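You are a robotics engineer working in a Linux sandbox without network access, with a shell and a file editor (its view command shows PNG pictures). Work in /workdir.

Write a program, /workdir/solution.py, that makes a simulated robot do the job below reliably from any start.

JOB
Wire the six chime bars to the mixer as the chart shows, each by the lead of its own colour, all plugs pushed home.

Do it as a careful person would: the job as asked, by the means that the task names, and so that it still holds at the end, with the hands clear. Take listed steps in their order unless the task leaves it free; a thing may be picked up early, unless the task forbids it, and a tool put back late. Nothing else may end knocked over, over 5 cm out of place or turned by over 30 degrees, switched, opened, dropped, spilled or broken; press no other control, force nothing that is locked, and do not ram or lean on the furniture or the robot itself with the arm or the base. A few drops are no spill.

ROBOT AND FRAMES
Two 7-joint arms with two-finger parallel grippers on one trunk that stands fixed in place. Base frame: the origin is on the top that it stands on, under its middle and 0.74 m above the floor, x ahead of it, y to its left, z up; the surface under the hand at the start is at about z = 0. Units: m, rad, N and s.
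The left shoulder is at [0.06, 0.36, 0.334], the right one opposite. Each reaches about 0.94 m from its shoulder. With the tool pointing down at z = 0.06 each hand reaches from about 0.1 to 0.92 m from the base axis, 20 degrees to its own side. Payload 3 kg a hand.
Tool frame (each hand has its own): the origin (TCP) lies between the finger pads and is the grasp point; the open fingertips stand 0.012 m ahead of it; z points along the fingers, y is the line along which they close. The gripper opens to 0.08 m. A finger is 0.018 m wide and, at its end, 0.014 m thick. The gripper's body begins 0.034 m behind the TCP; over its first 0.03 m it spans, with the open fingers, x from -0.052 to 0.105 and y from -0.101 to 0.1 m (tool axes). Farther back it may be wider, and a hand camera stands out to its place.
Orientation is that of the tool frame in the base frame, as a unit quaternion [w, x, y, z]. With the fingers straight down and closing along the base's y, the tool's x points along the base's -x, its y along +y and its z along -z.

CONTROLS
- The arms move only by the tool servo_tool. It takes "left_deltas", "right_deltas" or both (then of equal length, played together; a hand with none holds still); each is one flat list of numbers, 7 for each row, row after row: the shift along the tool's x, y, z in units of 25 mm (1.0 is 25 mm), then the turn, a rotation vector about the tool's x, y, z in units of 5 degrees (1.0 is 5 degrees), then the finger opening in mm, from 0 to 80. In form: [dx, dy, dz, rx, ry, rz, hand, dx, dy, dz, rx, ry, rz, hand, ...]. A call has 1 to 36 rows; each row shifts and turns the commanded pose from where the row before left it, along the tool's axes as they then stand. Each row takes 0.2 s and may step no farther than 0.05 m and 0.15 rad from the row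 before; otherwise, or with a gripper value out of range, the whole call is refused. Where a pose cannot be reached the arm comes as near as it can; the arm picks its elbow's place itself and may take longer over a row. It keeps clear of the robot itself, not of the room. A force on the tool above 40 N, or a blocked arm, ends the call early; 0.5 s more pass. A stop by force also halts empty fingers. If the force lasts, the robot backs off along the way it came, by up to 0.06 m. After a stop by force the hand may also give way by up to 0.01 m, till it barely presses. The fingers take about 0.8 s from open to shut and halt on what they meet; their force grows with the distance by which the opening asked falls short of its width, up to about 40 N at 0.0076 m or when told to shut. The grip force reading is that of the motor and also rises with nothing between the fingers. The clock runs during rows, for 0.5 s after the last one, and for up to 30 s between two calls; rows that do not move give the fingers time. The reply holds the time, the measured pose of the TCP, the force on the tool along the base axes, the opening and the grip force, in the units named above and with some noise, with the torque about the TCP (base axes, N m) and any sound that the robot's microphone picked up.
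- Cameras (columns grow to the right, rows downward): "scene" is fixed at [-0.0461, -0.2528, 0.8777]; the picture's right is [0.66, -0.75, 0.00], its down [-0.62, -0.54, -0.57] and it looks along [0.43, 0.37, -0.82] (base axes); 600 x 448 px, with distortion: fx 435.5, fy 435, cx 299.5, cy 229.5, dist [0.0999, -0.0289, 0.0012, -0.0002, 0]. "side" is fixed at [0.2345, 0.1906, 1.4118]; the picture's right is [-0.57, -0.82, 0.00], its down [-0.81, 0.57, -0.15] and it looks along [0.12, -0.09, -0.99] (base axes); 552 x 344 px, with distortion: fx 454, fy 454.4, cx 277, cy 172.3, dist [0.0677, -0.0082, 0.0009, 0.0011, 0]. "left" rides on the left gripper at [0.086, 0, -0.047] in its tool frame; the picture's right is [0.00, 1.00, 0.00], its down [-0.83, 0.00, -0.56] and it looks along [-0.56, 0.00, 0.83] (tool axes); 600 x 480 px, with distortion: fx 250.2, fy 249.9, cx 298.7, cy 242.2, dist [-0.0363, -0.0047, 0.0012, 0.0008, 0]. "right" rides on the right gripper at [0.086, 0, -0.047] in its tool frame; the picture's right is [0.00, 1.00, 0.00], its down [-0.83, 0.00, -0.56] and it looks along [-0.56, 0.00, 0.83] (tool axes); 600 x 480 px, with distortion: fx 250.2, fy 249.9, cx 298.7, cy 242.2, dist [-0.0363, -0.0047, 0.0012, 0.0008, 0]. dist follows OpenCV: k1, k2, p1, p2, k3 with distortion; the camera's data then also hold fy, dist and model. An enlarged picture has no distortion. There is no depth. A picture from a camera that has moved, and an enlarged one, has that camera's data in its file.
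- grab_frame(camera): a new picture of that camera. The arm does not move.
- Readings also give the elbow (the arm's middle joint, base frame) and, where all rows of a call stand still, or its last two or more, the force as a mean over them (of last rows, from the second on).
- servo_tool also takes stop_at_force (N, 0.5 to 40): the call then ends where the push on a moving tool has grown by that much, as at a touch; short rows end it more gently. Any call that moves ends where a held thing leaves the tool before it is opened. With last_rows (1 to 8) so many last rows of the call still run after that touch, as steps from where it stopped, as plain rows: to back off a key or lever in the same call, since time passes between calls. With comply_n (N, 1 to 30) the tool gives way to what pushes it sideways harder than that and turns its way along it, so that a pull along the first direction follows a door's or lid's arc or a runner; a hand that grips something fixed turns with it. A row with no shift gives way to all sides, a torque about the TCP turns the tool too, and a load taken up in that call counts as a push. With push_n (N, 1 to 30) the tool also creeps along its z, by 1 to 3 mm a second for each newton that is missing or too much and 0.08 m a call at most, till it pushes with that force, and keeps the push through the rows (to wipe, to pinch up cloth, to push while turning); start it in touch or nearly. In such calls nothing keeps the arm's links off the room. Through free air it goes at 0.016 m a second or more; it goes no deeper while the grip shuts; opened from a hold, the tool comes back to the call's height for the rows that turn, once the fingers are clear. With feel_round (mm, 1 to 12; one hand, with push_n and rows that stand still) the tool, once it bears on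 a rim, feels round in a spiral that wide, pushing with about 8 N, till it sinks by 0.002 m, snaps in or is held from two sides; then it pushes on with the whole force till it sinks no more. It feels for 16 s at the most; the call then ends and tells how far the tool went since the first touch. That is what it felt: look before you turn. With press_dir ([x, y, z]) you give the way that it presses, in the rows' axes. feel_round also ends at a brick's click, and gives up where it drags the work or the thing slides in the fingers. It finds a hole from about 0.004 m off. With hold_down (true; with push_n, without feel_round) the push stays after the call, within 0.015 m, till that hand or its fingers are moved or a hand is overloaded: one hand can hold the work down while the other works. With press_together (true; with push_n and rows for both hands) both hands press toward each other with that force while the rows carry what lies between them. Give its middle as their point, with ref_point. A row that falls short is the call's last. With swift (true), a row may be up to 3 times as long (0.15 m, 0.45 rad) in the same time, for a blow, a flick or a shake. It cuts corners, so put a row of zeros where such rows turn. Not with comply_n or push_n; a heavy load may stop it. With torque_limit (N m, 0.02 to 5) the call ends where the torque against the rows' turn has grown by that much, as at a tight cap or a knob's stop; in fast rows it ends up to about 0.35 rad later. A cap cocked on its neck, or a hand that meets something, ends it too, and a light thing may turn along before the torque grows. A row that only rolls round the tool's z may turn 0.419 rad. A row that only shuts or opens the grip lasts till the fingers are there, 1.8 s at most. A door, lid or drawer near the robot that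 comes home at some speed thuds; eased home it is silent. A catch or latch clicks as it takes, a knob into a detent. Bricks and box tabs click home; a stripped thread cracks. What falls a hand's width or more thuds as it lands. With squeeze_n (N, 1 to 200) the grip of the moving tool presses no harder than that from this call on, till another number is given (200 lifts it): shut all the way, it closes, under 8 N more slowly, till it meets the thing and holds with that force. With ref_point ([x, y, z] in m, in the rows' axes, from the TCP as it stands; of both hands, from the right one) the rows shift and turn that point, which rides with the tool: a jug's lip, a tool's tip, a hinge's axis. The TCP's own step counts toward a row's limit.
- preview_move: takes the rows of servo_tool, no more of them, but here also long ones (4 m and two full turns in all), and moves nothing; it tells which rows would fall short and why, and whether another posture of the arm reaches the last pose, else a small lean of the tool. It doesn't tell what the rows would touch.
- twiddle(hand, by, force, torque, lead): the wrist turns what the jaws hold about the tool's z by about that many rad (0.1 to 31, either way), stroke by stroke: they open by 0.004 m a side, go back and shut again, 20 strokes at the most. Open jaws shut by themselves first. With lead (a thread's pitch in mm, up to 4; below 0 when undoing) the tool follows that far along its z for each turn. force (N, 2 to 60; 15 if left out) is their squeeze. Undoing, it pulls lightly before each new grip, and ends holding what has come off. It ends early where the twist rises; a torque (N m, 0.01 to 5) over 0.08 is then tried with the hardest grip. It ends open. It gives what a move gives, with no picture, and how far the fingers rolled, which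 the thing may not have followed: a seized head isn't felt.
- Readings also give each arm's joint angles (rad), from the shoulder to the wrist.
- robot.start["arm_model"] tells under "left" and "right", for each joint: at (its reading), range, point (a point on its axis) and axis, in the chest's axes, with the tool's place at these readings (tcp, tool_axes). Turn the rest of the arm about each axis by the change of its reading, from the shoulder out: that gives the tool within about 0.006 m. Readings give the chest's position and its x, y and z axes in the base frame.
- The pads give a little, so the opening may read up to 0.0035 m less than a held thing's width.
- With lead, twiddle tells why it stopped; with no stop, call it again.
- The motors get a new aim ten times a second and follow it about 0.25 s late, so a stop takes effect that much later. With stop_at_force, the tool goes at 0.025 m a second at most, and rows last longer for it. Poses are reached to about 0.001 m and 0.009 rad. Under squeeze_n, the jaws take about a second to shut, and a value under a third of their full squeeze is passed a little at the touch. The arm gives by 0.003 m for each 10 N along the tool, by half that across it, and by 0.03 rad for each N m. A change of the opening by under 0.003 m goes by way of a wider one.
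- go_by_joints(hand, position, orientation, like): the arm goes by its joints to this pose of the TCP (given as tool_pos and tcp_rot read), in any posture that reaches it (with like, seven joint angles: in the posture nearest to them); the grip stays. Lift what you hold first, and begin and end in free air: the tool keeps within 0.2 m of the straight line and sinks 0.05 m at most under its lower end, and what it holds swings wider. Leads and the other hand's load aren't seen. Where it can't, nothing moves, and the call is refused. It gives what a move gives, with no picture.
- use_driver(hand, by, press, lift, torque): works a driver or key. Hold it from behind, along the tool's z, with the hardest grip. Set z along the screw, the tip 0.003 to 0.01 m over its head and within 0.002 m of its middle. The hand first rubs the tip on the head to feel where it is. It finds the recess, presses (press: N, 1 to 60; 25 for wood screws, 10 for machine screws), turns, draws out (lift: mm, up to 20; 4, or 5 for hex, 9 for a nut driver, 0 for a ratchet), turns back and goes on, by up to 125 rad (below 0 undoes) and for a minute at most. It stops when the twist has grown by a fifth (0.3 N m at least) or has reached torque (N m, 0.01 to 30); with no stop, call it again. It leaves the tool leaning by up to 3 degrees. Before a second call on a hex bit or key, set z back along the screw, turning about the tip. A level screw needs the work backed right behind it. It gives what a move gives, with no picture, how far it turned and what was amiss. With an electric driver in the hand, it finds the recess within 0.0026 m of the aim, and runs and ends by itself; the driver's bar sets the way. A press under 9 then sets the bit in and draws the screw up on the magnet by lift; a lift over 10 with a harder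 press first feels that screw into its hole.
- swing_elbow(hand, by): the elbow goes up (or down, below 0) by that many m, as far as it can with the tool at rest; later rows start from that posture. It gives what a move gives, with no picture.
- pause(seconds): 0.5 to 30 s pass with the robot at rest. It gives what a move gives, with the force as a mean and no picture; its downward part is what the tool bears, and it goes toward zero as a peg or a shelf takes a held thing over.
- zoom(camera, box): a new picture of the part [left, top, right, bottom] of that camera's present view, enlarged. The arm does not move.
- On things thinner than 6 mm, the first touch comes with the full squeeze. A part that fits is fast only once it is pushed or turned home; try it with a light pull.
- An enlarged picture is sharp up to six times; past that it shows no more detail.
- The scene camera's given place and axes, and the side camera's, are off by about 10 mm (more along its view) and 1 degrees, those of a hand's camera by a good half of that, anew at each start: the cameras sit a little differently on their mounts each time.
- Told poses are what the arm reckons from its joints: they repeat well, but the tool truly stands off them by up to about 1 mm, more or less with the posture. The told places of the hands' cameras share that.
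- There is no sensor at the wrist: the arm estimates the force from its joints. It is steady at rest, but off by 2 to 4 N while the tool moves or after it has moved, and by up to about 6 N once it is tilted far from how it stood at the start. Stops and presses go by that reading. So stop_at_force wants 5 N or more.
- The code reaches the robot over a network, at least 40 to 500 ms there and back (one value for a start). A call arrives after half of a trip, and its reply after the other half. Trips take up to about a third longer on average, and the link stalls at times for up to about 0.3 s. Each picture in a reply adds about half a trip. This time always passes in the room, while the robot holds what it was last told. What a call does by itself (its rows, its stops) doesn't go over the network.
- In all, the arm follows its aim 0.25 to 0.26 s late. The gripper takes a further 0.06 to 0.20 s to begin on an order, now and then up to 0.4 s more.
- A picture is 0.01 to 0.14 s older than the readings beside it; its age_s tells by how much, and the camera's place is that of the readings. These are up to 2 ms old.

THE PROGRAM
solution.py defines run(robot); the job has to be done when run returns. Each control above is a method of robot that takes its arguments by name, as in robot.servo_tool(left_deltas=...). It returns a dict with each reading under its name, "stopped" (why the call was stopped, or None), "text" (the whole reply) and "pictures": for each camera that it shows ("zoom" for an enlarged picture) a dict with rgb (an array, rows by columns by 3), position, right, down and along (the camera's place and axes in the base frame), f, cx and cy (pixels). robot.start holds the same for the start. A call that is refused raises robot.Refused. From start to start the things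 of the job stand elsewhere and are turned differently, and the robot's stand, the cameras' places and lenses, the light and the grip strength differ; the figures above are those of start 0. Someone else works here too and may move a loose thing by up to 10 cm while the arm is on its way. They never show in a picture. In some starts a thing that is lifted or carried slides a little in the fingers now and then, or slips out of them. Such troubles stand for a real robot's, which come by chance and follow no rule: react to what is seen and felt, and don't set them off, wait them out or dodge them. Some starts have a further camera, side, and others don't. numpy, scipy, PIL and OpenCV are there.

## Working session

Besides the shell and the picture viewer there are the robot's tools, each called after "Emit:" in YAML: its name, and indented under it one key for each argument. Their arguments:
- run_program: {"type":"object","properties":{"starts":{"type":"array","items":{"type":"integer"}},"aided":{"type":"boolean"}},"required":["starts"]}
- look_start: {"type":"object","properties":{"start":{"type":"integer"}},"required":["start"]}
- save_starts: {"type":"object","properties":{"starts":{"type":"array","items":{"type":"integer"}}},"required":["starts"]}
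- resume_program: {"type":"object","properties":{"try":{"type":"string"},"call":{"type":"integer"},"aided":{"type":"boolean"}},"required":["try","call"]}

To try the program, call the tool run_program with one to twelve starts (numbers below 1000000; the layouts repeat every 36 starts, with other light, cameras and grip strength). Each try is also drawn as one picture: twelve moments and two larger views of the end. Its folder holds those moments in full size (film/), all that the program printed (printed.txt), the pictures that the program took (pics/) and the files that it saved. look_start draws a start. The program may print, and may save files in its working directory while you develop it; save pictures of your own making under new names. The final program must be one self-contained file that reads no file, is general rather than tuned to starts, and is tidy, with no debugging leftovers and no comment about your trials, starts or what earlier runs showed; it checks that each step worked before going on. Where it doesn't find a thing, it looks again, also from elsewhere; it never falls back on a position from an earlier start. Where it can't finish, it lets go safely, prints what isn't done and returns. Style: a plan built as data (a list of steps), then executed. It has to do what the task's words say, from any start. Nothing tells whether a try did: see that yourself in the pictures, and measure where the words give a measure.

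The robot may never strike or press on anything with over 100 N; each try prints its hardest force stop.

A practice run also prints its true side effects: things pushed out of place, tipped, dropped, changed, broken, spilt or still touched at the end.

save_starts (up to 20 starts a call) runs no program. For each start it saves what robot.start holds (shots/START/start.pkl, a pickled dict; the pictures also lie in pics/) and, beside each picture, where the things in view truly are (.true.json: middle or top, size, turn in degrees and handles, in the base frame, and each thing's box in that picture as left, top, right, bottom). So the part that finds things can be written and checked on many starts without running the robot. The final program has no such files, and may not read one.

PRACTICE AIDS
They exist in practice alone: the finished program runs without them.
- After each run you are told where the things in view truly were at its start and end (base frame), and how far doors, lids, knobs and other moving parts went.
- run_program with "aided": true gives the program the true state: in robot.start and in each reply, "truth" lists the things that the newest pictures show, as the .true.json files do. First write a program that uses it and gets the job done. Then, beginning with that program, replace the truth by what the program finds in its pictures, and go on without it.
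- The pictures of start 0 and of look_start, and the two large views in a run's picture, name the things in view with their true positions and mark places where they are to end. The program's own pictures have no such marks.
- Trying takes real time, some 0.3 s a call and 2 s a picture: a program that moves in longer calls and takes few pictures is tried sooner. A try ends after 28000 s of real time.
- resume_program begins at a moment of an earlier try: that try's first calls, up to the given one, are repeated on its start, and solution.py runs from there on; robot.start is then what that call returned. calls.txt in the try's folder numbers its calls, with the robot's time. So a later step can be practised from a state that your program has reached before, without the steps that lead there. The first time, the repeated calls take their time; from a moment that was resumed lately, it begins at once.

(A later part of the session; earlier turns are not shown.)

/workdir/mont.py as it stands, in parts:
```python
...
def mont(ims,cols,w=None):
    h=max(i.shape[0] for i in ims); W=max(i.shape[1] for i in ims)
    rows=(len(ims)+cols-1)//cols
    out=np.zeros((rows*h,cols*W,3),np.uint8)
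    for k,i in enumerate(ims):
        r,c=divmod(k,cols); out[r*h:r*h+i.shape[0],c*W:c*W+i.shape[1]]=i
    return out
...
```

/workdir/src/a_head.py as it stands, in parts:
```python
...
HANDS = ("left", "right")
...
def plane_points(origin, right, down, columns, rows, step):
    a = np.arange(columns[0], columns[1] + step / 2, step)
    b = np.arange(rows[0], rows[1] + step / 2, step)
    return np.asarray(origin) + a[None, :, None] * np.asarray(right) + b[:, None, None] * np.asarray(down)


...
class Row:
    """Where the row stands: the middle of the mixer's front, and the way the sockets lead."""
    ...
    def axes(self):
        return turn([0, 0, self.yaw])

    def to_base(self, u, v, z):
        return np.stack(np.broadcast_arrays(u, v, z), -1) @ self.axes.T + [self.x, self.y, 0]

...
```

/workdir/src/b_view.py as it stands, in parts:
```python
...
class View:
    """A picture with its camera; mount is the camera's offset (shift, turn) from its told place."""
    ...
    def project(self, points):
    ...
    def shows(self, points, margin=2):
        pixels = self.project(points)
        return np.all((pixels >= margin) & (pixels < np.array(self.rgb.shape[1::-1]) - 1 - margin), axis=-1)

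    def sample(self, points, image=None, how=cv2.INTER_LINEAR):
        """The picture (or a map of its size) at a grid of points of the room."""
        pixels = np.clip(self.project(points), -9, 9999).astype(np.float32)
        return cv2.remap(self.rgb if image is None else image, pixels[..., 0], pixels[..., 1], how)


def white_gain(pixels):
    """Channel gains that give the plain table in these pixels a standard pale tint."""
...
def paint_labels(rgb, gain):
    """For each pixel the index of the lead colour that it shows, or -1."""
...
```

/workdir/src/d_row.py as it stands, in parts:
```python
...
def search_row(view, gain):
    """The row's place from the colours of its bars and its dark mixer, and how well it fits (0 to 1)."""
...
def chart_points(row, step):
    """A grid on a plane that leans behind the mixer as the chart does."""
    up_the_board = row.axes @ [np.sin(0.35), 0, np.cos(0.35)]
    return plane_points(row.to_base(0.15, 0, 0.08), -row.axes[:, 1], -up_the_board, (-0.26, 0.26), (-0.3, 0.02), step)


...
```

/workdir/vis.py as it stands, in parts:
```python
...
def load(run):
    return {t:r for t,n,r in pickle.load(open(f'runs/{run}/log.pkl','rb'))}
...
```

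```bash
cd /workdir && cat src/dev.py exp/e4.py mont.py vis.py
```

```text
# ---- development recorder
import pickle, time, traceback
class Recorder:
    def __init__(s, robot):
        s._r = robot; s.start = robot.start; s.Refused = robot.Refused; s.log = []; s.n = 0
    def __getattr__(s, name):
        f = getattr(s._r, name)
        def call(**k):
            t = time.time()
            try:
                r = f(**k)
            except s._r.Refused as e:
                s.log.append((name, k, 'REFUSED ' + str(e), 0)); print('  # refused', name, e); raise
            s.n += 1
            slim = dict(r); slim['pictures'] = {c: {a: b for a, b in p.items() if a != 'rgb'} for c, p in r.get('pictures', {}).items()}
            s.log.append((name, k, slim, time.time() - t))
            if 'clock' in r:
                extra = [l for l in r['text'].split('\n') if not l.startswith(('clock', 'left_', 'right_', 'chest', 'left joints', 'right joints'))]
                if extra: print('  #', s.n, r['clock'], name, ' | '.join(extra)[:400])
            return r
        return call
_run = run
def run(robot):
    global REC
    REC = rec = Recorder(robot); t = time.time()
    try:
        _run(rec)
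    finally:
        start = dict(robot.start); start['pictures'] = {c: {a: b for a, b in p.items() if a != 'rgb'} for c, p in start['pictures'].items()}
        pickle.dump((start, rec.log), open('log.pkl', 'wb'))
        print('real time %.0f, in calls %.0f' % (time.time() - t, sum(l[3] for l in rec.log)))
def run(robot):
    rig=Rig(robot)
    for h,s in zip(HANDS,(1,-1)):
        p,R=rig.pose(h); rig.move(h,(np.r_[p[:2],max(p[2]+0.03,0.40)],R))
    order=HANDS if rig.pose('left')[0][1]+rig.pose('right')[0][1]<0 else HANDS[::-1]
    for h in order:
        print(h,rig.swing_to(h,np.array([0.36,0.2 if h=='left' else -0.2,0.42]),attitude(0,-0.15)))
    rig.settle()
    res=[]
    for h in HANDS:
        v=rig.look(h); rig.gain[h]=white_gain(v.rgb[:260]); res.append(search_row(v,rig.gain[h])); print(res[-1])
    row=max(res,key=lambda a:a[1])[0]
    S=[]
    for h in HANDS:
        S+=sight_marks(rig.zoom(h,mixer_corners(row),15),res[HANDS.index(h)][0]); print(len(S))
    row,rig.mount,err=fit_cameras(S,row,rig.mount); print(row,err.max())
    park={h:(np.array([0.25,0.5*s,0.42]) if h=='left' or row.yaw>-0.3 else np.array([0.12,-0.08,0.42])*0+np.array([0.2,-0.36,0.62]),attitude(0)) for h,s in zip(HANDS,(1,-1))}
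    park={h:(np.array([0.06,0.36*s,0.42])+0.33*heading(a),attitude(a)) for h,s,a in (('left',1,0.9),('right',-1,-0.9 if row.yaw>-0.3 else -2.2))}
    for h,o,s in (('left','right',1),('right','left',-1)):
        print('park',rig.swing_to(o,*park[o]))
        T=row.to_base(0.02,0,0.045)
        for dist,yaw,el in ((0.27,-0.65*s,50),(0.25,0.55*s,45),(0.23,0,36)):
            ok=rig.swing_to(h,*view_pose(T,dist,row.yaw+yaw,el)); rig.settle()
            v=rig.zoom(h,mixer_corners(row)); new=sight_marks(v,row); S+=new
            row,rig.mount,err=fit_cameras(S,row,rig.mount); print(h,ok,len(new),row,err.max().round(2),err.mean().round(2),rig.mount[h].round(4))
        figs=mixer_figures(v,row)
        ok=rig.swing_to(h,*view_pose(row.to_base(0.2,0,0.2),0.42,row.yaw,30,12)); rig.settle()
        v=rig.zoom(h,chart_points(row,0.02))
        try: print(ok,read_chart(v,rig.gain[h],row,figs))
        except Setback as e: print(ok,e)
        for sv in (s*0.2,):
            T=row.to_base(-0.16,sv,0)
            ok=rig.swing_to(h,*view_pose(T,0.42,row.yaw,88,14)); rig.settle(); print('survey',ok,rig.pose(h)[0],rig.joints(h))
            rig.look(h)
            for dv in (-0.15,0.15):
                rig.zoom(h,row.to_base(*np.meshgrid([-0.38,0.03],[sv+dv-0.17,sv+dv+0.17],[0])))
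        print('park',rig.swing_to(h,*park[h]))
    pickle.dump((row.x,row.y,row.yaw,rig.mount),open('cal.pkl','wb'))
import pickle,cv2,numpy as np,sys
def mont(ims,cols,w=None):
    h=max(i.shape[0] for i in ims); W=max(i.shape[1] for i in ims)
    rows=(len(ims)+cols-1)//cols
    out=np.zeros((rows*h,cols*W,3),np.uint8)
    for k,i in enumerate(ims):
        r,c=divmod(k,cols); out[r*h:r*h+i.shape[0],c*W:c*W+i.shape[1]]=i
    return out
if __name__=='__main__':
    for g in range(6):
        ims=[]
        for s in range(g*6,g*6+6):
            st=pickle.load(open(f'shots/{s}/start.pkl','rb'))
            im=st['pictures']['scene']['rgb'][...,::-1].copy()
            cv2.putText(im,str(s),(5,25),0,0.9,(0,0,255),2)
            ims.append(im)
            print(s,list(st['pictures']),st['left_tool_pos'],st['right_tool_pos'],st['left_tcp_rot'],st['right_tcp_rot'],st['chest position'],st['pictures']['scene']['position'],st['pictures']['left']['f'],st['pictures']['left']['rgb'].shape)
        cv2.imwrite(f'view/scene{g}.png',mont(ims,3))
import numpy as np, cv2, pickle
from scipy.spatial.transform import Rotation as Rot
from scipy.optimize import least_squares
class View:
    def __init__(s,p,fix=None):
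        s.rgb=p['rgb']; s.p0=np.array(p['position'],float); A=np.array([p['right'],p['down'],p['along']],float)
        u,_,vt=np.linalg.svd(A); s.A0=u@vt
        s.f=p['f']; s.fy=p.get('fy',p['f']); s.c=np.array([p['cx'],p['cy']]); s.dist=np.array(p.get('dist',np.zeros(5)),float)
        s.set(np.zeros(6) if fix is None else fix)
    def set(s,fix):
        s.p=s.p0+s.A0.T@fix[:3]; s.A=Rot.from_rotvec(fix[3:6]).as_matrix().T@s.A0; s.k=1+(fix[6] if len(fix)>6 else 0); return s
    def project(s,P):
        q=(np.asarray(P,float)-s.p)@s.A.T; z=np.maximum(q[...,2],1e-4); x=q[...,0]/z; y=q[...,1]/z
        k1,k2,p1,p2,k3=s.dist; r=np.minimum(x*x+y*y,4); g=1+r*(k1+r*(k2+r*k3))
        return np.stack([(x*g+2*p1*x*y+p2*(r+2*x*x))*s.f*s.k+s.c[0],(y*g+p1*(r+2*y*y)+2*p2*x*y)*s.fy*s.k+s.c[1]],-1)
    def ray(s,uv):
        uv=np.asarray(uv,float).reshape(-1,1,2)
        K=np.array([[s.f*s.k,0,s.c[0]],[0,s.fy*s.k,s.c[1]],[0,0,1]])
        n=cv2.undistortPoints(uv,K,s.dist).reshape(-1,2)
        return np.c_[n,np.ones(len(n))]@s.A
    def on_plane(s,uv,o,n):
        d=s.ray(uv); return s.p+d*(np.dot(np.array(o)-s.p,n)/(d@n))[:,None]
    def sample(s,P):
        uv=s.project(P).astype(np.float32)
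        return cv2.remap(s.rgb,uv[...,0],uv[...,1],cv2.INTER_LINEAR,borderValue=(0,0,0))
def grid(o,u,v,ur,vr,res):
    a=np.arange(ur[0],ur[1],res); b=np.arange(vr[0],vr[1],res)
    return np.array(o)+a[None,:,None]*np.array(u)+b[:,None,None]*np.array(v)
def load(run):
    return {t:r for t,n,r in pickle.load(open(f'runs/{run}/log.pkl','rb'))}
def pic(r): return list(r['pictures'].values())[0]
```

View /workdir/runs/007_start44/film.png

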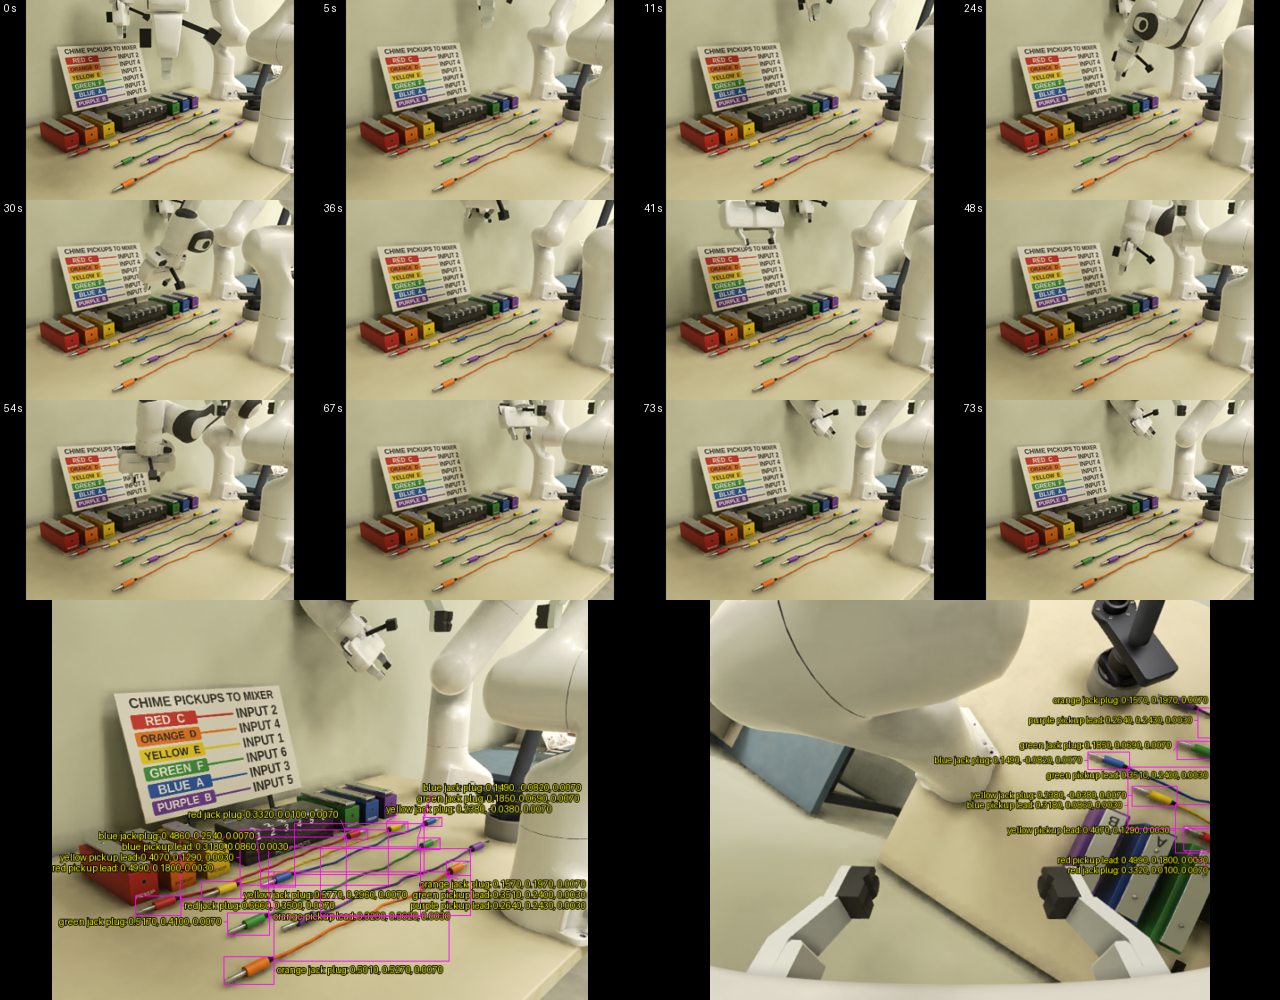

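View /workdir/runs/007_start60/film.png

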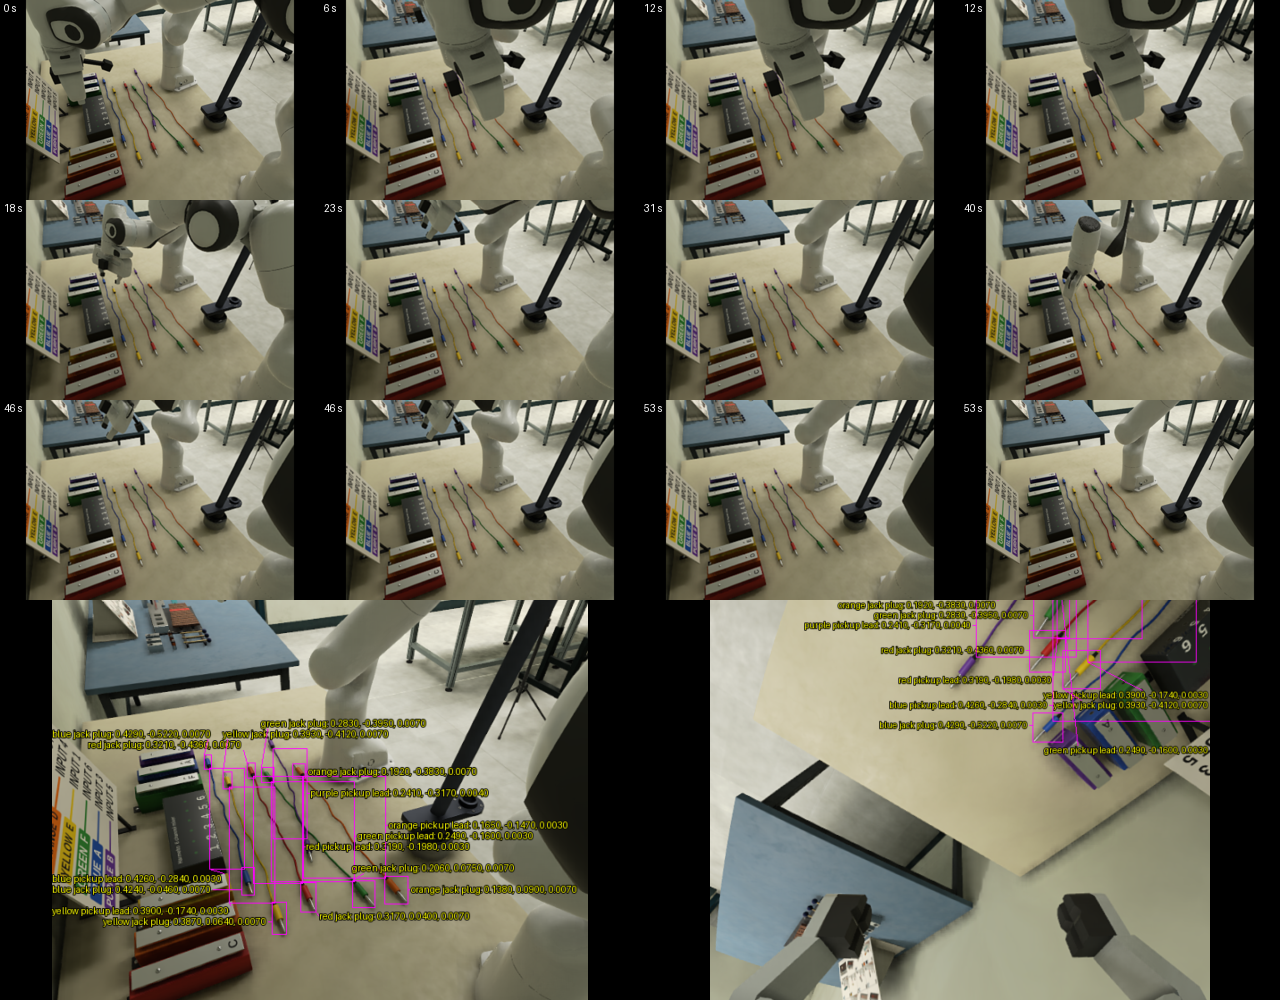

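```bash
cd /workdir && cat runs/007_start44/printed.txt | cut -c1-250; ls runs/007_start44/pics runs/007_start44/film; cat runs/007_start44/calls.txt | cut -c1-160 | tail -20
```

```text
right True
left True
(Row(x=np.float64(0.47299999999999975), y=np.float64(0.09200000000000041), yaw=np.float64(-0.7999999999999998)), np.float32(0.8884466))
(Row(x=np.float64(0.48499999999999976), y=np.float64(0.07100000000000038), yaw=np.float64(-0.7199999999999999)), np.float32(0.57853454))
12
12
Row(x=np.float64(0.47266947382335844), y=np.float64(0.0938772748936008), yaw=np.float64(-0.7946883025619987)) 0.18989529799067548
  # 10 14.7 go_by_joints stops so far: 1, the hardest at 40 N | stopped (right hand): the force on the tool passed its limit at 40 N (the readings are from after the stop); the commanded pose is now the measured one
park False
  # 11 18.1 go_by_joints stops so far: 1, the hardest at 40 N
  # 12 19.5 pause stops so far: 1, the hardest at 40 N
left True 12 Row(x=np.float64(0.4670450000615288), y=np.float64(0.09738816572041842), yaw=np.float64(-0.7943376501589644)) 0.19 0.1 [ 0.0014  0.0007 -0.0076  0.0074  0.0062  0.003 ]
  # 14 24.0 go_by_joints stops so far: 1, the hardest at 40 N
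  # 15 25.4 pause stops so far: 1, the hardest at 40 N
left True 12 Row(x=np.float64(0.4660939476357397), y=np.float64(0.09850819839564257), yaw=np.float64(-0.786451719275179)) 0.23 0.1 [-0.0013  0.0005 -0.0088  0.0097  0.0143 -0.0021]
  # 17 29.9 go_by_joints stops so far: 1, the hardest at 40 N
  # 18 31.3 pause stops so far: 1, the hardest at 40 N
left True 12 Row(x=np.float64(0.46611740043071964), y=np.float64(0.09850529345432057), yaw=np.float64(-0.7879911066727876)) 0.64 0.25 [-0.0013  0.0002 -0.0088  0.0086  0.0141 -0.0009]
  # 20 34.4 go_by_joints stops so far: 1, the hardest at 40 N
  # 21 35.8 pause stops so far: 1, the hardest at 40 N
True {'red': 1, 'orange': 3, 'yellow': 0, 'green': 5, 'blue': 2, 'purple': 4}
  # 23 38.8 go_by_joints stops so far: 1, the hardest at 40 N
  # 24 40.1 pause stops so far: 1, the hardest at 40 N
survey True [0.5328 0.3161 0.3482] [ 0.171 -0.08  -0.007  2.087 -0.183  1.393 -0.567]
  # 28 44.6 go_by_joints stops so far: 1, the hardest at 40 N
park True
  # 29 45.6 go_by_joints stops so far: 1, the hardest at 40 N
park True
  # 30 48.3 go_by_joints stops so far: 1, the hardest at 40 N
  # 31 49.6 pause stops so far: 1, the hardest at 40 N
right True 12 Row(x=np.float64(0.4661185041237357), y=np.float64(0.09850598941953027), yaw=np.float64(-0.7880445762531035)) 0.64 0.22 [-0.0006  0.0016 -0.0039  0.0018  0.0018  0.0002]
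  # 33 52.9 go_by_joints stops so far: 1, the hardest at 40 N
  # 34 54.3 pause stops so far: 1, the hardest at 40 N
right True 12 Row(x=np.float64(0.4663052286074947), y=np.float64(0.09880005728638981), yaw=np.float64(-0.7878575614195693)) 0.81 0.37 [-0.0001  0.003  -0.0035  0.006   0.0013  0.0002]
  # 36 57.0 go_by_joints stops so far: 1, the hardest at 40 N
  # 37 58.4 pause stops so far: 1, the hardest at 40 N
right True 12 Row(x=np.float64(0.46628617018475244), y=np.float64(0.09882125575821375), yaw=np.float64(-0.7858672570962779)) 0.95 0.41 [-0.0009  0.0021 -0.0036  0.0029  0.0044 -0.0006]
  # 39 61.2 go_by_joints stops so far: 1, the hardest at 40 N
  # 40 62.5 pause stops so far: 1, the hardest at 40 N
True no text at the chart's purple line
  # 42 66.1 go_by_joints stops so far: 1, the hardest at 40 N
  # 43 67.5 pause stops so far: 1, the hardest at 40 N
survey True [0.2488 0.0331 0.3489] [ 1.012 -0.389  0.003  2.464  0.363  1.023  1.614]
  # 47 72.8 go_by_joints the right wrist leant on something, up to 29 N | stops so far: 2, the hardest at 40 N | stopped (right hand): the arm was blocked (hand on something outside); the commanded pose is now the measured one
park False
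real time 52, in calls 50
runs/007_start44/film:
00_0s.png
01_5s.png
02_11s.png
03_24s.png
04_30s.png
05_36s.png
06_41s.png
07_48s.png
08_54s.png
09_67s.png
10_73s.png
11_73s.png

runs/007_start44/pics:
000_left.json
000_left.png
000_right.json
000_right.png
000_scene.json
000_scene.png
000_side.json
000_side.png
007_left.json
007_left.png
008_right.json
008_right.png
010_zoom.json
010_zoom.png
011_zoom.json
011_zoom.png
016_zoom.json
016_zoom.png
020_zoom.json
020_zoom.png
024_zoom.json
024_zoom.png
028_zoom.json
028_zoom.png
031_left.json
031_left.png
032_zoom.json
032_zoom.png
034_zoom.json
034_zoom.png
040_zoom.json
040_zoom.png
044_zoom.json
044_zoom.png
047_zoom.json
047_zoom.png
051_zoom.json
051_zoom.png
055_right.json
055_right.png
056_zoom.json
056_zoom.png
057_zoom.json
057_zoom.png
28 44.6 s go_by_joints
29 45.6 s go_by_joints
30 48.3 s go_by_joints
31 49.6 s pause
32 50.0 s zoom
33 52.9 s go_by_joints
34 54.3 s pause
35 54.7 s zoom
36 57.0 s go_by_joints
37 58.4 s pause
38 59.0 s zoom
39 61.2 s go_by_joints
40 62.5 s pause
41 63.0 s zoom
42 66.1 s go_by_joints
43 67.5 s pause
44 67.9 s grab_frame
45 68.4 s zoom
46 69.1 s zoom
47 72.8 s go_by_joints
```

```bash
cd /workdir && cat runs/007_start60/printed.txt | cut -c1-250 | grep -v 'hardest at 40 N$'; python3 - <<'E'
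import pickle,numpy as np
st,log=pickle.load(open('runs/007_start60/log.pkl','rb'))
for i,(n,k,r,t) in enumerate(log):
    if n=='go_by_joints' and not isinstance(r,str): print(i+1,k['hand'],np.round(k['position'],3),r[k['hand']+'_tool_pos'],r[k['hand']+'_wrist_force'],r['stopped'])
E
ls runs/007_start60/pics; ls shots/24/pics; python3 -c "
import json;d=json.load(open('shots/24/pics/000_scene.true.json'));print(json.dumps(d)[:3000])"
```

```text
left True
right True
(Row(x=np.float64(0.4639999999999998), y=np.float64(-0.20199999999999985), yaw=np.float64(8.049116928532385e-16)), np.float32(0.6749676))
(Row(x=np.float64(0.46999999999999975), y=np.float64(-0.21099999999999985), yaw=np.float64(8.049116928532385e-16)), np.float32(0.84409225))
6
12
Row(x=np.float64(0.4624421660065422), y=np.float64(-0.20099862555416637), yaw=np.float64(-0.0010965779977355438)) 0.14247858465946986
park True
left True 12 Row(x=np.float64(0.45953117636717916), y=np.float64(-0.20134925227796424), yaw=np.float64(-0.0034688293083769695)) 0.18 0.07 [ 0.0007  0.0025 -0.0109  0.0039  0.0004  0.0034]
left True 12 Row(x=np.float64(0.45929854477066995), y=np.float64(-0.19973005367499755), yaw=np.float64(-0.0006618982860310138)) 0.33 0.13 [ 0.0017  0.0025 -0.0115  0.0069  0.0016  0.0003]
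left True 12 Row(x=np.float64(0.45932145299663896), y=np.float64(-0.1997489334145372), yaw=np.float64(-0.0005544509746182591)) 0.42 0.17 [ 0.0018  0.0027 -0.0116  0.0076  0.0016  0.    ]
True {'red': 1, 'orange': 3, 'yellow': 0, 'green': 5, 'blue': 2, 'purple': 4}
survey True [3.515e-01 2.000e-04 3.486e-01] [ 7.990e-01 -1.360e-01  2.000e-03  2.157e+00  2.290e-01  1.349e+00
  7.210e-01]
  # 28 31.3 go_by_joints stops so far: 1, the hardest at 40 N | stopped (left hand): the force on the tool passed its limit at 40 N (the readings are from after the stop); the commanded pose is now the measured one
park False
  # 29 32.2 go_by_joints stops so far: 2, the hardest at 40 N | stopped (left hand): the force on the tool passed its limit at 40 N (the readings are from after the stop); the commanded pose is now the measured one
park False
right True 12 Row(x=np.float64(0.4593296730841953), y=np.float64(-0.19972363871882562), yaw=np.float64(-0.0011697459728236706)) 0.65 0.22 [-0.0006 -0.0045  0.0116  0.0109  0.0014 -0.0059]
right True 12 Row(x=np.float64(0.45984300043457577), y=np.float64(-0.19958469147609292), yaw=np.float64(0.00018478614996468392)) 0.96 0.47 [-0.0018 -0.0044  0.012   0.0102  0.0045 -0.0063]
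right True 12 Row(x=np.float64(0.4598703138060536), y=np.float64(-0.19958819890679624), yaw=np.float64(-0.00022050324609635815)) 0.98 0.46 [-0.0018 -0.0043  0.0118  0.0103  0.0044 -0.006 ]
True {'red': 1, 'orange': 3, 'yellow': 0, 'green': 5, 'blue': 2, 'purple': 4}
survey True [ 0.3523 -0.3993  0.3489] [-1.130e-01 -6.060e-01  2.000e-03  2.562e+00 -3.300e-02  1.497e+00
 -1.050e-01]
park True
real time 43, in calls 41
3 left [0.36 0.2  0.42] [0.3602, 0.2001, 0.4197] [0.2, 1.3, 0.6] None
4 right [ 0.36 -0.2   0.42] [0.3603, -0.1998, 0.4195] [0.1, -1.3, 0.7] None
10 right [ 0.265 -0.618  0.42 ] [0.2649, -0.6188, 0.4204] [0.1, 1.2, 0.0] None
11 left [ 0.42  -0.153  0.228] [0.4193, -0.1537, 0.2278] [0.2, 0.8, -0.1] None
14 left [ 0.414 -0.243  0.206] [0.4133, -0.2429, 0.2057] [-0.1, 0.2, 0.4] None
17 left [ 0.394 -0.201  0.18 ] [0.3945, -0.2009, 0.1795] [0.2, -0.2, 0.9] None
20 left [ 0.392 -0.2    0.426] [0.3925, -0.1989, 0.4267] [-0.6, 1.3, 0.6] None
23 left [0.352 0.    0.349] [0.3514, 0.0003, 0.3487] [0.1, 0.3, -0.2] None
28 left [0.265 0.618 0.42 ] [0.3458, 0.5611, 0.4152] [0.5, 0.3, 0.8] stopped (left hand): the force on the tool passed its limit at 40 N (the readings are from after the stop); the commanded pose is now the measured one
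29 left [0.265 0.618 0.42 ] [0.3429, 0.5624, 0.4151] [1.1, -1.7, 0.2] stopped (left hand): the force on the tool passed its limit at 40 N (the readings are from after the stop); the commanded pose is now the measured one
30 right [ 0.417 -0.247  0.228] [0.4169, -0.2481, 0.2271] [-0.4, 0.8, -2.0] None
33 right [ 0.411 -0.158  0.206] [0.411, -0.1578, 0.2056] [-1.2, 0.2, -0.4] None
36 right [ 0.391 -0.2    0.18 ] [0.3909, -0.1998, 0.1796] [0.3, 0.2, 0.3] None
39 right [ 0.393 -0.2    0.426] [0.3921, -0.1997, 0.426] [1.2, 0.1, -1.4] None
42 right [ 0.353 -0.4    0.349] [0.3525, -0.3991, 0.349] [-0.3, -1.2, 2.3] None
47 right [ 0.265 -0.618  0.42 ] [0.2653, -0.6186, 0.4203] [0.4, 0.8, -0.3] None
000_left.json
000_left.png
000_right.json
000_right.png
000_scene.json
000_scene.png
000_side.json
000_side.png
007_left.json
007_left.png
008_right.json
008_right.png
009_zoom.json
009_zoom.png
010_zoom.json
010_zoom.png
015_zoom.json
015_zoom.png
019_zoom.json
019_zoom.png
022_zoom.json
022_zoom.png
026_zoom.json
026_zoom.png
029_left.json
029_left.png
030_zoom.json
030_zoom.png
031_zoom.json
031_zoom.png
037_zoom.json
037_zoom.png
041_zoom.json
041_zoom.png
044_zoom.json
044_zoom.png
048_zoom.json
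048_zoom.png
051_right.json
051_right.png
052_zoom.json
052_zoom.png
053_zoom.json
053_zoom.png
000_left.json
000_left.png
000_left.true.json
000_right.json
000_right.png
000_right.true.json
000_scene.json
000_scene.png
000_scene.true.json
000_side.json
000_side.png
000_side.true.json
{"time_s": 0.0, "things": [{"name": "red pickup lead", "centre": [0.319, -0.198, 0.003], "corners": [[0.321, -0.401, 0.007], [0.321, -0.401, 0.007], [0.317, 0.005, 0.007], [0.317, 0.005, 0.007]], "top_z": 0.007, "box": [256, 238, 418, 315]}, {"name": "red jack plug", "centre": [0.317, 0.04, 0.007], "size": [0.014, 0.014, 0.074], "yaw": 178.0, "tilt": 90, "foot_top_z": [0.0, 0.014], "box": [218, 312, 257, 333]}, {"name": "red jack plug", "centre": [0.321, -0.436, 0.007], "size": [0.014, 0.014, 0.074], "yaw": 175.0, "tilt": 90, "foot_top_z": [0.0, 0.014], "box": [416, 226, 442, 240]}, {"name": "orange pickup lead", "centre": [0.165, -0.147, 0.003], "corners": [[0.188, -0.349, 0.007], [0.188, -0.349, 0.007], [0.142, 0.055, 0.007], [0.142, 0.055, 0.007]], "top_z": 0.007, "box": [285, 312, 411, 396]}, {"name": "orange jack plug", "centre": [0.138, 0.09, 0.007], "size": [0.014, 0.014, 0.074], "yaw": 172.0, "tilt": 90, "foot_top_z": [0.0, 0.014], "box": [245, 393, 286, 425]}, {"name": "orange jack plug", "centre": [0.192, -0.383, 0.007], "size": [0.014, 0.014, 0.074], "yaw": 11.0, "tilt": 90, "foot_top_z": [0.0, 0.014]}, {"name": "yellow pickup lead", "centre": [0.39, -0.174, 0.003], "corners": [[0.392, -0.377, 0.007], [0.392, -0.377, 0.007], [0.387, 0.029, 0.007], [0.387, 0.029, 0.007]], "top_z": 0.007, "box": [227, 225, 387, 298]}, {"name": "yellow jack plug", "centre": [0.387, 0.064, 0.007], "size": [0.014, 0.014, 0.074], "yaw": 178.0, "tilt": 90, "foot_top_z": [0.0, 0.014], "box": [189, 295, 227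, 313]}, {"name": "yellow jack plug", "centre": [0.393, -0.412, 0.007], "size": [0.014, 0.014, 0.074], "yaw": 174.0, "tilt": 90, "foot_top_z": [0.0, 0.014], "box": [385, 215, 411, 228]}, {"name": "green pickup lead", "centre": [0.249, -0.16, 0.003], "corners": [[0.278, -0.361, 0.007], [0.278, -0.361, 0.007], [0.212, 0.04, 0.007], [0.212, 0.04, 0.007]], "top_z": 0.007, "box": [269, 255, 420, 362]}, {"name": "green jack plug", "centre": [0.283, -0.395, 0.007], "size": [0.014, 0.014, 0.074], "yaw": 16.0, "tilt": 90, "foot_top_z": [0.0, 0.014], "box": [417, 240, 440, 256]}, {"name": "green jack plug", "centre": [0.206, 0.075, 0.007], "size": [0.014, 0.014, 0.074], "yaw": 172.0, "tilt": 90, "foot_top_z": [0.0, 0.014], "box": [233, 359, 271, 388]}, {"name": "blue pickup lead", "centre": [0.426, -0.284, 0.003], "corners": [[0.428, -0.487, 0.007], [0.428, -0.487, 0.007], [0.424, -0.081, 0.007], [0.424, -0.081, 0.007]], "top_z": 0.007, "box": [266, 204, 411, 266]}, {"name": "blue jack plug", "centre": [0.429, -0.522, 0.007], "size": [0.014, 0.014, 0.074], "yaw": 14.0, "tilt": 90, "foot_top_z": [0.0, 0.014], "box": [411, 195, 434, 206]}, {"name": "blue jack plug", "centre": [0.424, -0.046, 0.007], "size": [0.014, 0.014, 0.074], "yaw": 172.0, "tilt": 90, "foot_top_z": [0.0, 0.014], "box": [234, 263, 267, 280]}, {"name": "purple pickup lead", "centre": [0.241, -0.317, 0.004], "corners": [[0.227, -0.519, 0.007], [0.265, -0.115, 0.008], [0.265, -0.115, 0.008], [0.227, -0.5
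```

```bash
cd /workdir && cat > lib.py <<'E'
import pickle, json, glob, os, numpy as np, cv2
from mont import mont
exec(''.join(open(f'/workdir/src/{n}').read() for n in sorted(os.listdir('/workdir/src')) if n[1]=='_' and n.endswith('.py')))
def start(s): return pickle.load(open(f'/workdir/shots/{s}/start.pkl','rb'))
def picture(path):
    d=json.load(open(path.replace('.png','.json'))); d['rgb']=cv2.imread(path)[...,::-1].copy(); return d
def save(name,rgb): cv2.imwrite(f'/workdir/view/{name}.png',np.ascontiguousarray(rgb[...,::-1]))
E
python3 - <<'E'
from lib import *
rows={}
for s in range(36):
    st=start(s); best=None
    for c,p in st['pictures'].items():
        if c in('scene','side'):
            v=View(p,c,np.zeros(6)); r,f=search_row(v,white_gain(v.rgb))
            if best is None or f>best[1]: best=(r,f,c)
    rows[s]=(best[0].x,best[0].y,best[0].yaw); print(s,np.round(rows[s],3),round(float(best[1]),2),best[2],np.round(st['left_tool_pos'],2),np.round(st['right_tool_pos'],2))
pickle.dump(rows,open('rows.pkl','wb'))
E
```

```text
0 [0.446 0.104 0.03 ] 0.86 scene [0.53 0.34 0.33] [ 0.63 -0.15  0.26]
1 [0.401 0.05  0.   ] 0.78 side [0.61 0.27 0.33] [ 0.53 -0.19  0.28]
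2 [ 0.464 -0.001  0.01 ] 0.83 side [0.6  0.1  0.31] [ 0.5  -0.28  0.31]
3 [ 0.455 -0.142 -0.01 ] 0.82 scene [ 0.53 -0.07  0.31] [ 0.46 -0.49  0.33]
4 [0.452 0.104 0.01 ] 0.87 side [0.5  0.34 0.3 ] [ 0.67 -0.12  0.36]
5 [0.482 0.017 0.   ] 0.68 side [0.65 0.17 0.33] [ 0.5  -0.37  0.35]
6 [ 0.452 -0.01   0.01 ] 0.86 scene [0.65 0.18 0.35] [ 0.5  -0.25  0.36]
7 [ 0.485  0.092 -0.8  ] 0.85 scene [0.44 0.48 0.37] [0.59 0.07 0.29]
8 [ 0.467  0.125 -0.76 ] 0.81 scene [0.41 0.51 0.37] [0.56 0.04 0.36]
9 [ 0.458  0.005 -0.01 ] 0.85 side [0.64 0.12 0.31] [ 0.45 -0.33  0.34]
10 [ 0.458  0.017 -0.01 ] 0.85 side [0.65 0.23 0.33] [ 0.51 -0.26  0.3 ]
11 [ 0.452 -0.004  0.   ] 0.73 side [0.67 0.17 0.27] [ 0.47 -0.26  0.3 ]
12 [0.479 0.083 0.01 ] 0.87 scene [0.54 0.32 0.36] [ 0.62 -0.26  0.28]
13 [ 0.419 -0.001  0.   ] 0.8 side [0.64 0.19 0.36] [ 0.51 -0.28  0.27]
14 [ 0.476  0.011 -0.01 ] 0.87 scene [0.57 0.23 0.28] [ 0.48 -0.27  0.3 ]
15 [ 0.476 -0.052  0.02 ] 0.81 side [0.62 0.19 0.35] [ 0.51 -0.35  0.33]
16 [ 0.455 -0.088  0.01 ] 0.81 side [0.59 0.01 0.36] [ 0.47 -0.41  0.3 ]
17 [0.47  0.014 0.   ] 0.81 scene [0.63 0.14 0.29] [ 0.53 -0.33  0.29]
18 [0.461 0.104 0.   ] 0.79 side [0.61 0.33 0.3 ] [ 0.56 -0.15  0.32]
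19 [ 0.464 -0.115  0.   ] 0.77 scene [0.53 0.01 0.27] [ 0.48 -0.37  0.31]
20 [ 0.422 -0.055 -0.01 ] 0.77 side [0.55 0.09 0.33] [ 0.54 -0.36  0.34]
21 [ 0.467 -0.007  0.01 ] 0.81 side [0.53 0.17 0.3 ] [ 0.58 -0.39  0.32]
22 [0.473 0.008 0.01 ] 0.7 side [0.56 0.15 0.3 ] [ 0.49 -0.26  0.32]
23 [ 0.467  0.074 -0.01 ] 0.85 scene [0.5  0.21 0.35] [ 0.51 -0.21  0.27]
24 [ 0.431 -0.199  0.01 ] 0.8 scene [ 0.58 -0.08  0.3 ] [ 0.33 -0.45  0.3 ]
25 [0.464 0.083 0.01 ] 0.73 scene [0.53 0.36 0.32] [ 0.56 -0.15  0.32]
26 [ 0.467 -0.109  0.01 ] 0.81 scene [0.59 0.04 0.36] [ 0.51 -0.44  0.27]
27 [ 0.443 -0.121  0.01 ] 0.82 scene [0.54 0.06 0.33] [ 0.49 -0.46  0.33]
28 [ 0.455 -0.055  0.01 ] 0.88 side [0.62 0.08 0.26] [ 0.45 -0.36  0.32]
29 [ 0.464 -0.01   0.01 ] 0.88 side [0.63 0.17 0.27] [ 0.48 -0.2   0.28]
30 [ 0.425 -0.037  0.01 ] 0.85 side [0.56 0.07 0.35] [ 0.47 -0.41  0.33]
31 [ 0.461 -0.094  0.   ] 0.88 scene [0.63 0.01 0.34] [ 0.48 -0.39  0.37]
32 [0.461 0.113 0.03 ] 0.78 scene [0.54 0.27 0.32] [ 0.51 -0.21  0.27]
33 [ 0.473 -0.109  0.   ] 0.78 scene [ 0.59 -0.03  0.35] [ 0.46 -0.4   0.36]
34 [ 0.413 -0.001  0.01 ] 0.79 side [0.64 0.16 0.31] [ 0.49 -0.37  0.28]
35 [0.467 0.005 0.01 ] 0.8 side [0.56 0.2  0.27] [ 0.58 -0.39  0.28]
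```

```bash
cd /workdir && python3 - <<'E'
from lib import *
rows=pickle.load(open('rows.pkl','rb'))
ims=[]
for s in (0,3,7,13,19,24,26,30,34):
    st=start(s); row=Row(*rows[s])
    P=plane_points(row.to_base(0,0,0),-row.axes[:,1],-row.axes[:,0],(-1.1,1.1),(-0.6,0.8),0.004)
    out=np.zeros(P.shape,np.uint8)
    for c in ('left','right','scene','side'):
        if c not in st['pictures']: continue
        v=View(st['pictures'][c],c,np.zeros(6)); ok=v.shows(P)&(((P-v.at)@v.axes[2])>0.05)
        if c in HANDS: ok&=v.project(P)[...,1]<400
        im=v.sample(P); out[ok]=im[ok]
    for k in range(-10,11,2):
        x=int((k*0.1+1.1)/0.004); cv2.line(out,(x,0),(x,8),(255,0,0),1)
    for k in range(-6,9,2):
        y=int((k*0.1+0.6)/0.004); cv2.line(out,(0,y),(8,y),(255,0,0),1)
    cv2.putText(out,str(s),(15,30),0,0.8,(255,0,0),2); ims.append(out)
save('walls',mont(ims,3))
E
```

```text
(no output)
```

View /workdir/view/walls.png

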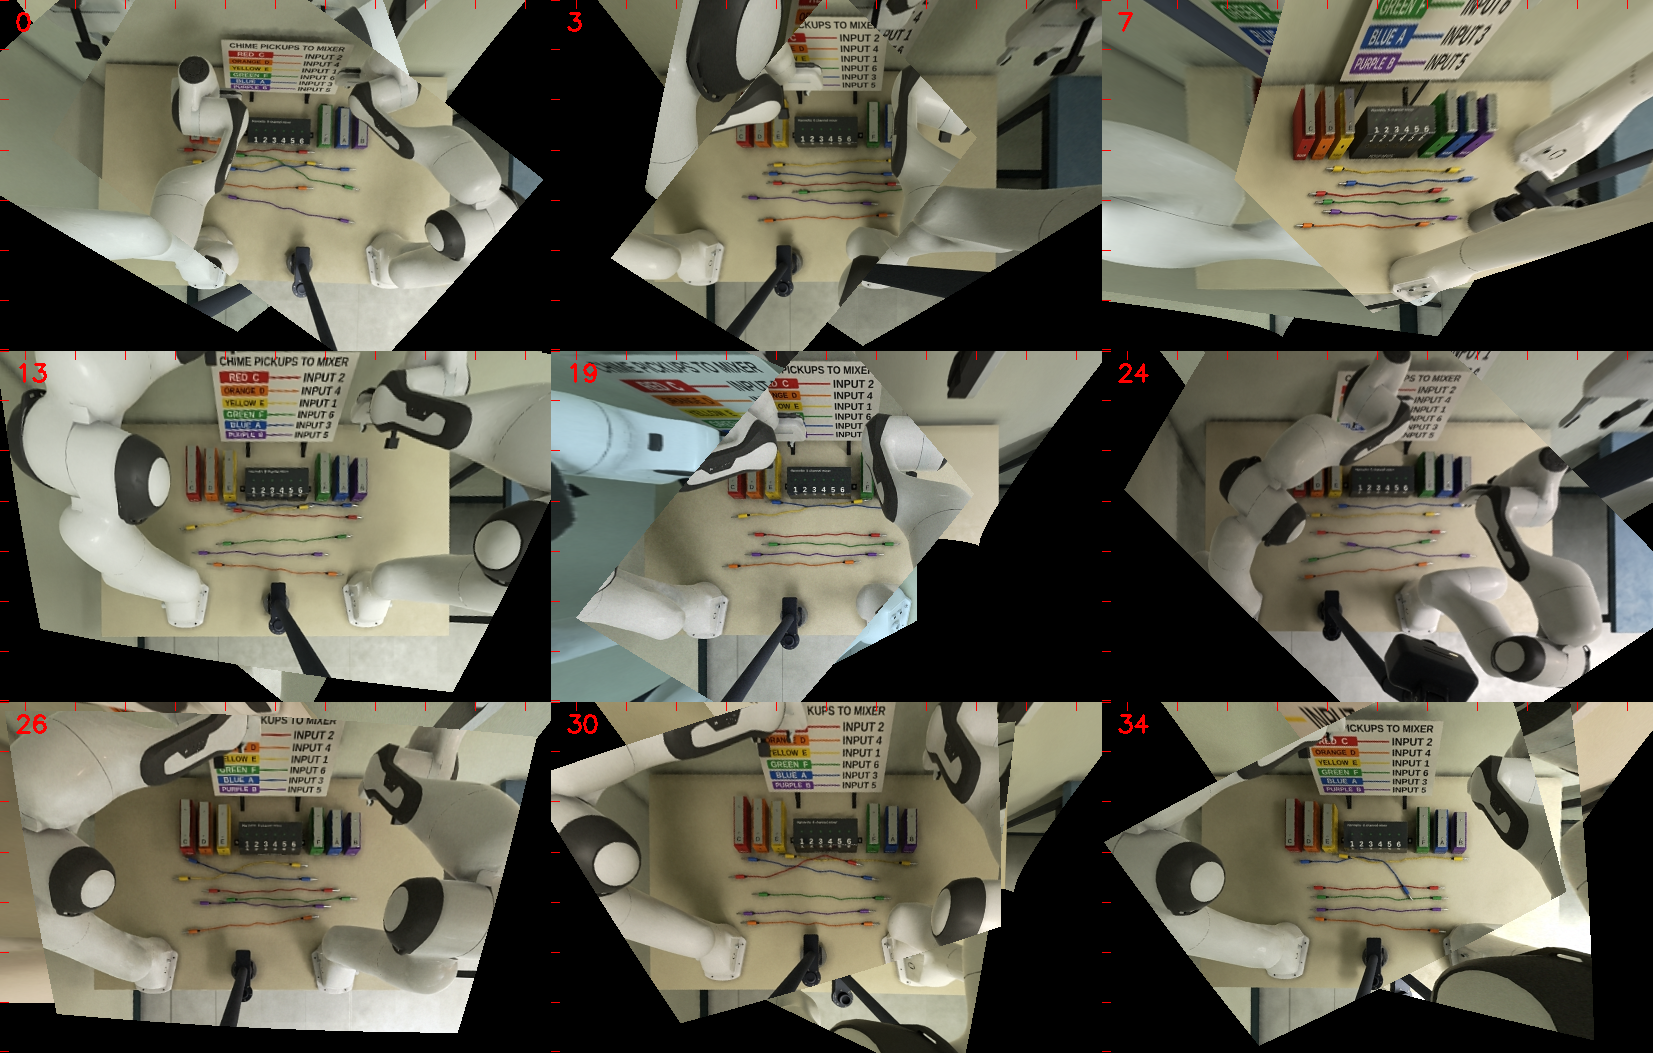

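```bash
cd /workdir && ls -l --time-style=full-iso runs/007_start*/printed.txt runs/007_start*/pics/000_left.png runs/007_start*/pics/010_zoom.png; python3 - <<'E'
from lib import *
ims=[picture(f'runs/007_start44/pics/{n}.png')['rgb'] for n in ('051_zoom','055_right','056_zoom','057_zoom','032_zoom','034_zoom')]
save('a',mont(ims,3))
E
```

```text
-rw-r--r-- 1 agent agent 402617 1970-01-01 00:00:00.000000000 +0000 runs/007_start36/pics/000_left.png
-rw-r--r-- 1 agent agent 390116 1970-01-01 00:00:00.000000000 +0000 runs/007_start36/pics/010_zoom.png
-rw-r--r-- 1 agent agent   1972 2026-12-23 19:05:42.443412459 +0000 runs/007_start36/printed.txt
-rw-r--r-- 1 agent agent 362286 1970-01-01 00:00:00.000000000 +0000 runs/007_start44/pics/000_left.png
-rw-r--r-- 1 agent agent 431519 1970-01-01 00:00:00.000000000 +0000 runs/007_start44/pics/010_zoom.png
-rw-r--r-- 1 agent agent   3625 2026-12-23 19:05:47.987412693 +0000 runs/007_start44/printed.txt
-rw-r--r-- 1 agent agent 348796 1970-01-01 00:00:00.000000000 +0000 runs/007_start60/pics/000_left.png
-rw-r--r-- 1 agent agent 346086 1970-01-01 00:00:00.000000000 +0000 runs/007_start60/pics/010_zoom.png
-rw-r--r-- 1 agent agent   3110 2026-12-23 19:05:40.758309304 +0000 runs/007_start60/printed.txt
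```

View /workdir/view/a.png

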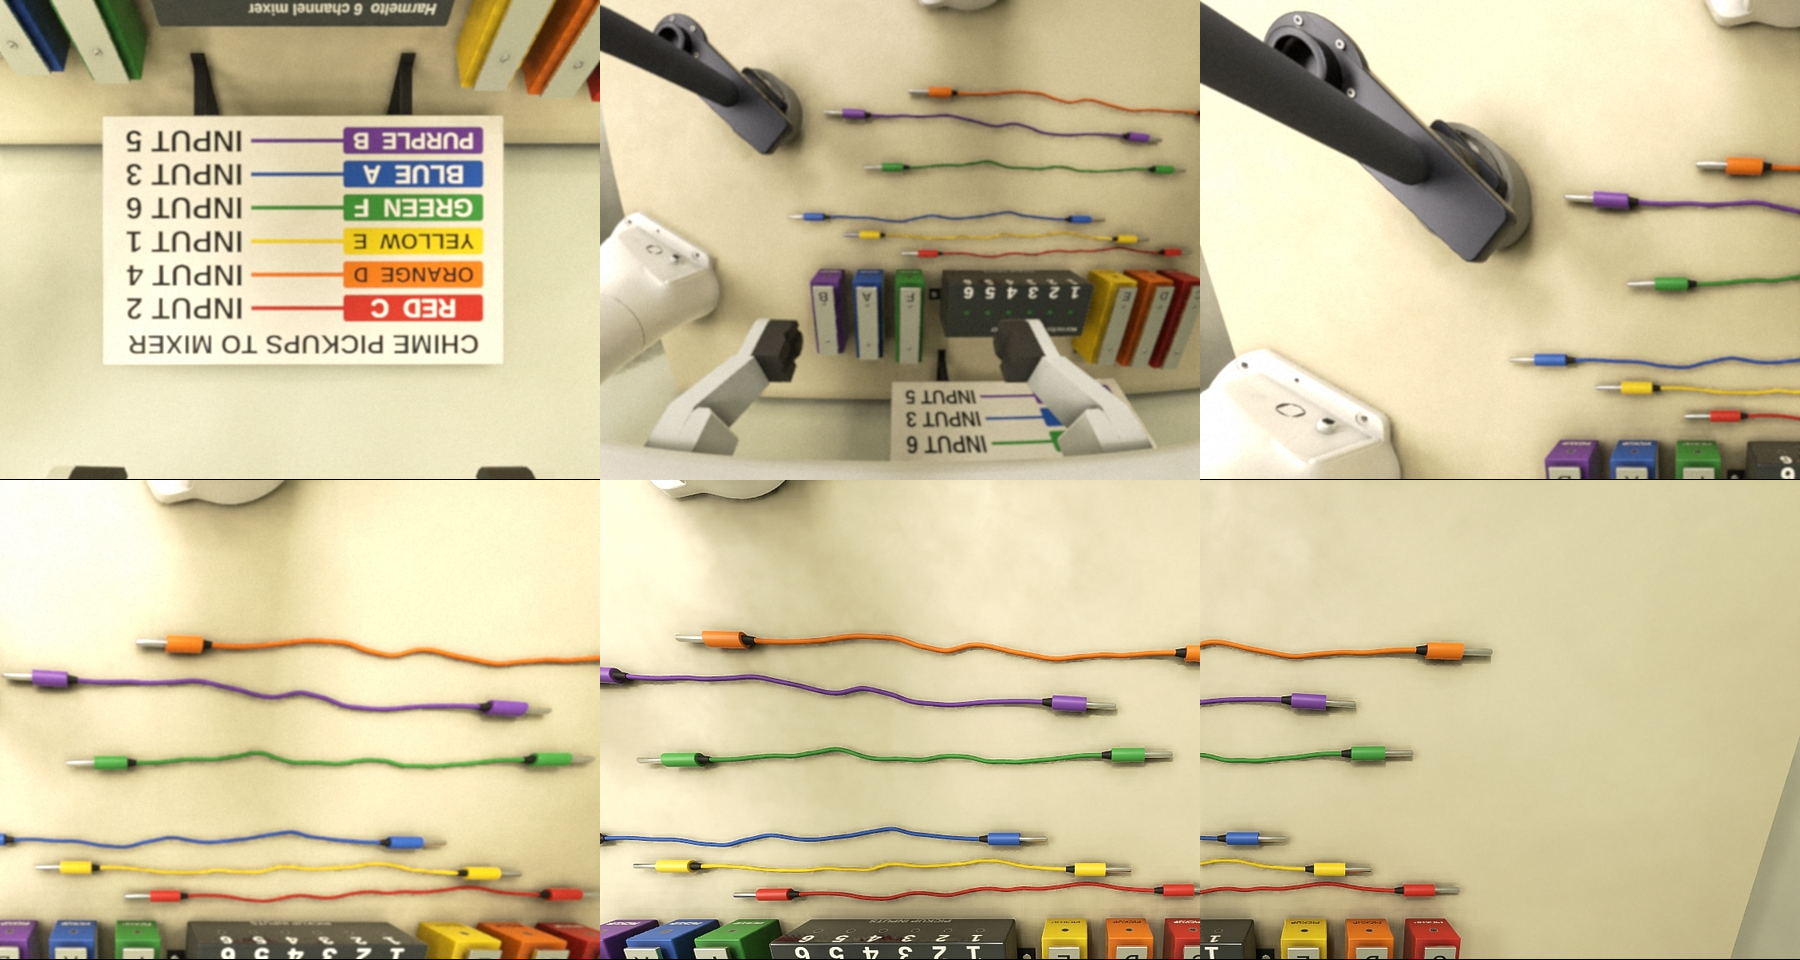

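```bash
cd /workdir && python3 - <<'E'
from lib import *
x,y,yaw,mount=pickle.load(open('runs/007_start44/cal.pkl','rb')); row=Row(x,y,yaw)
v=View(picture('runs/007_start44/pics/051_zoom.png'),'right',mount['right'])
g=white_gain(picture('runs/007_start44/pics/008_right.png')['rgb'][:260])
im=v.sample(chart_points(row,0.0005)); lab=paint_labels(im,g)
pal=np.array([[255,0,0],[255,128,0],[255,255,0],[0,200,0],[0,0,255],[160,0,255],[0,0,0]],np.uint8)
save('a',mont([im,pal[lab]],1))
E
```

```text
(no output)
```

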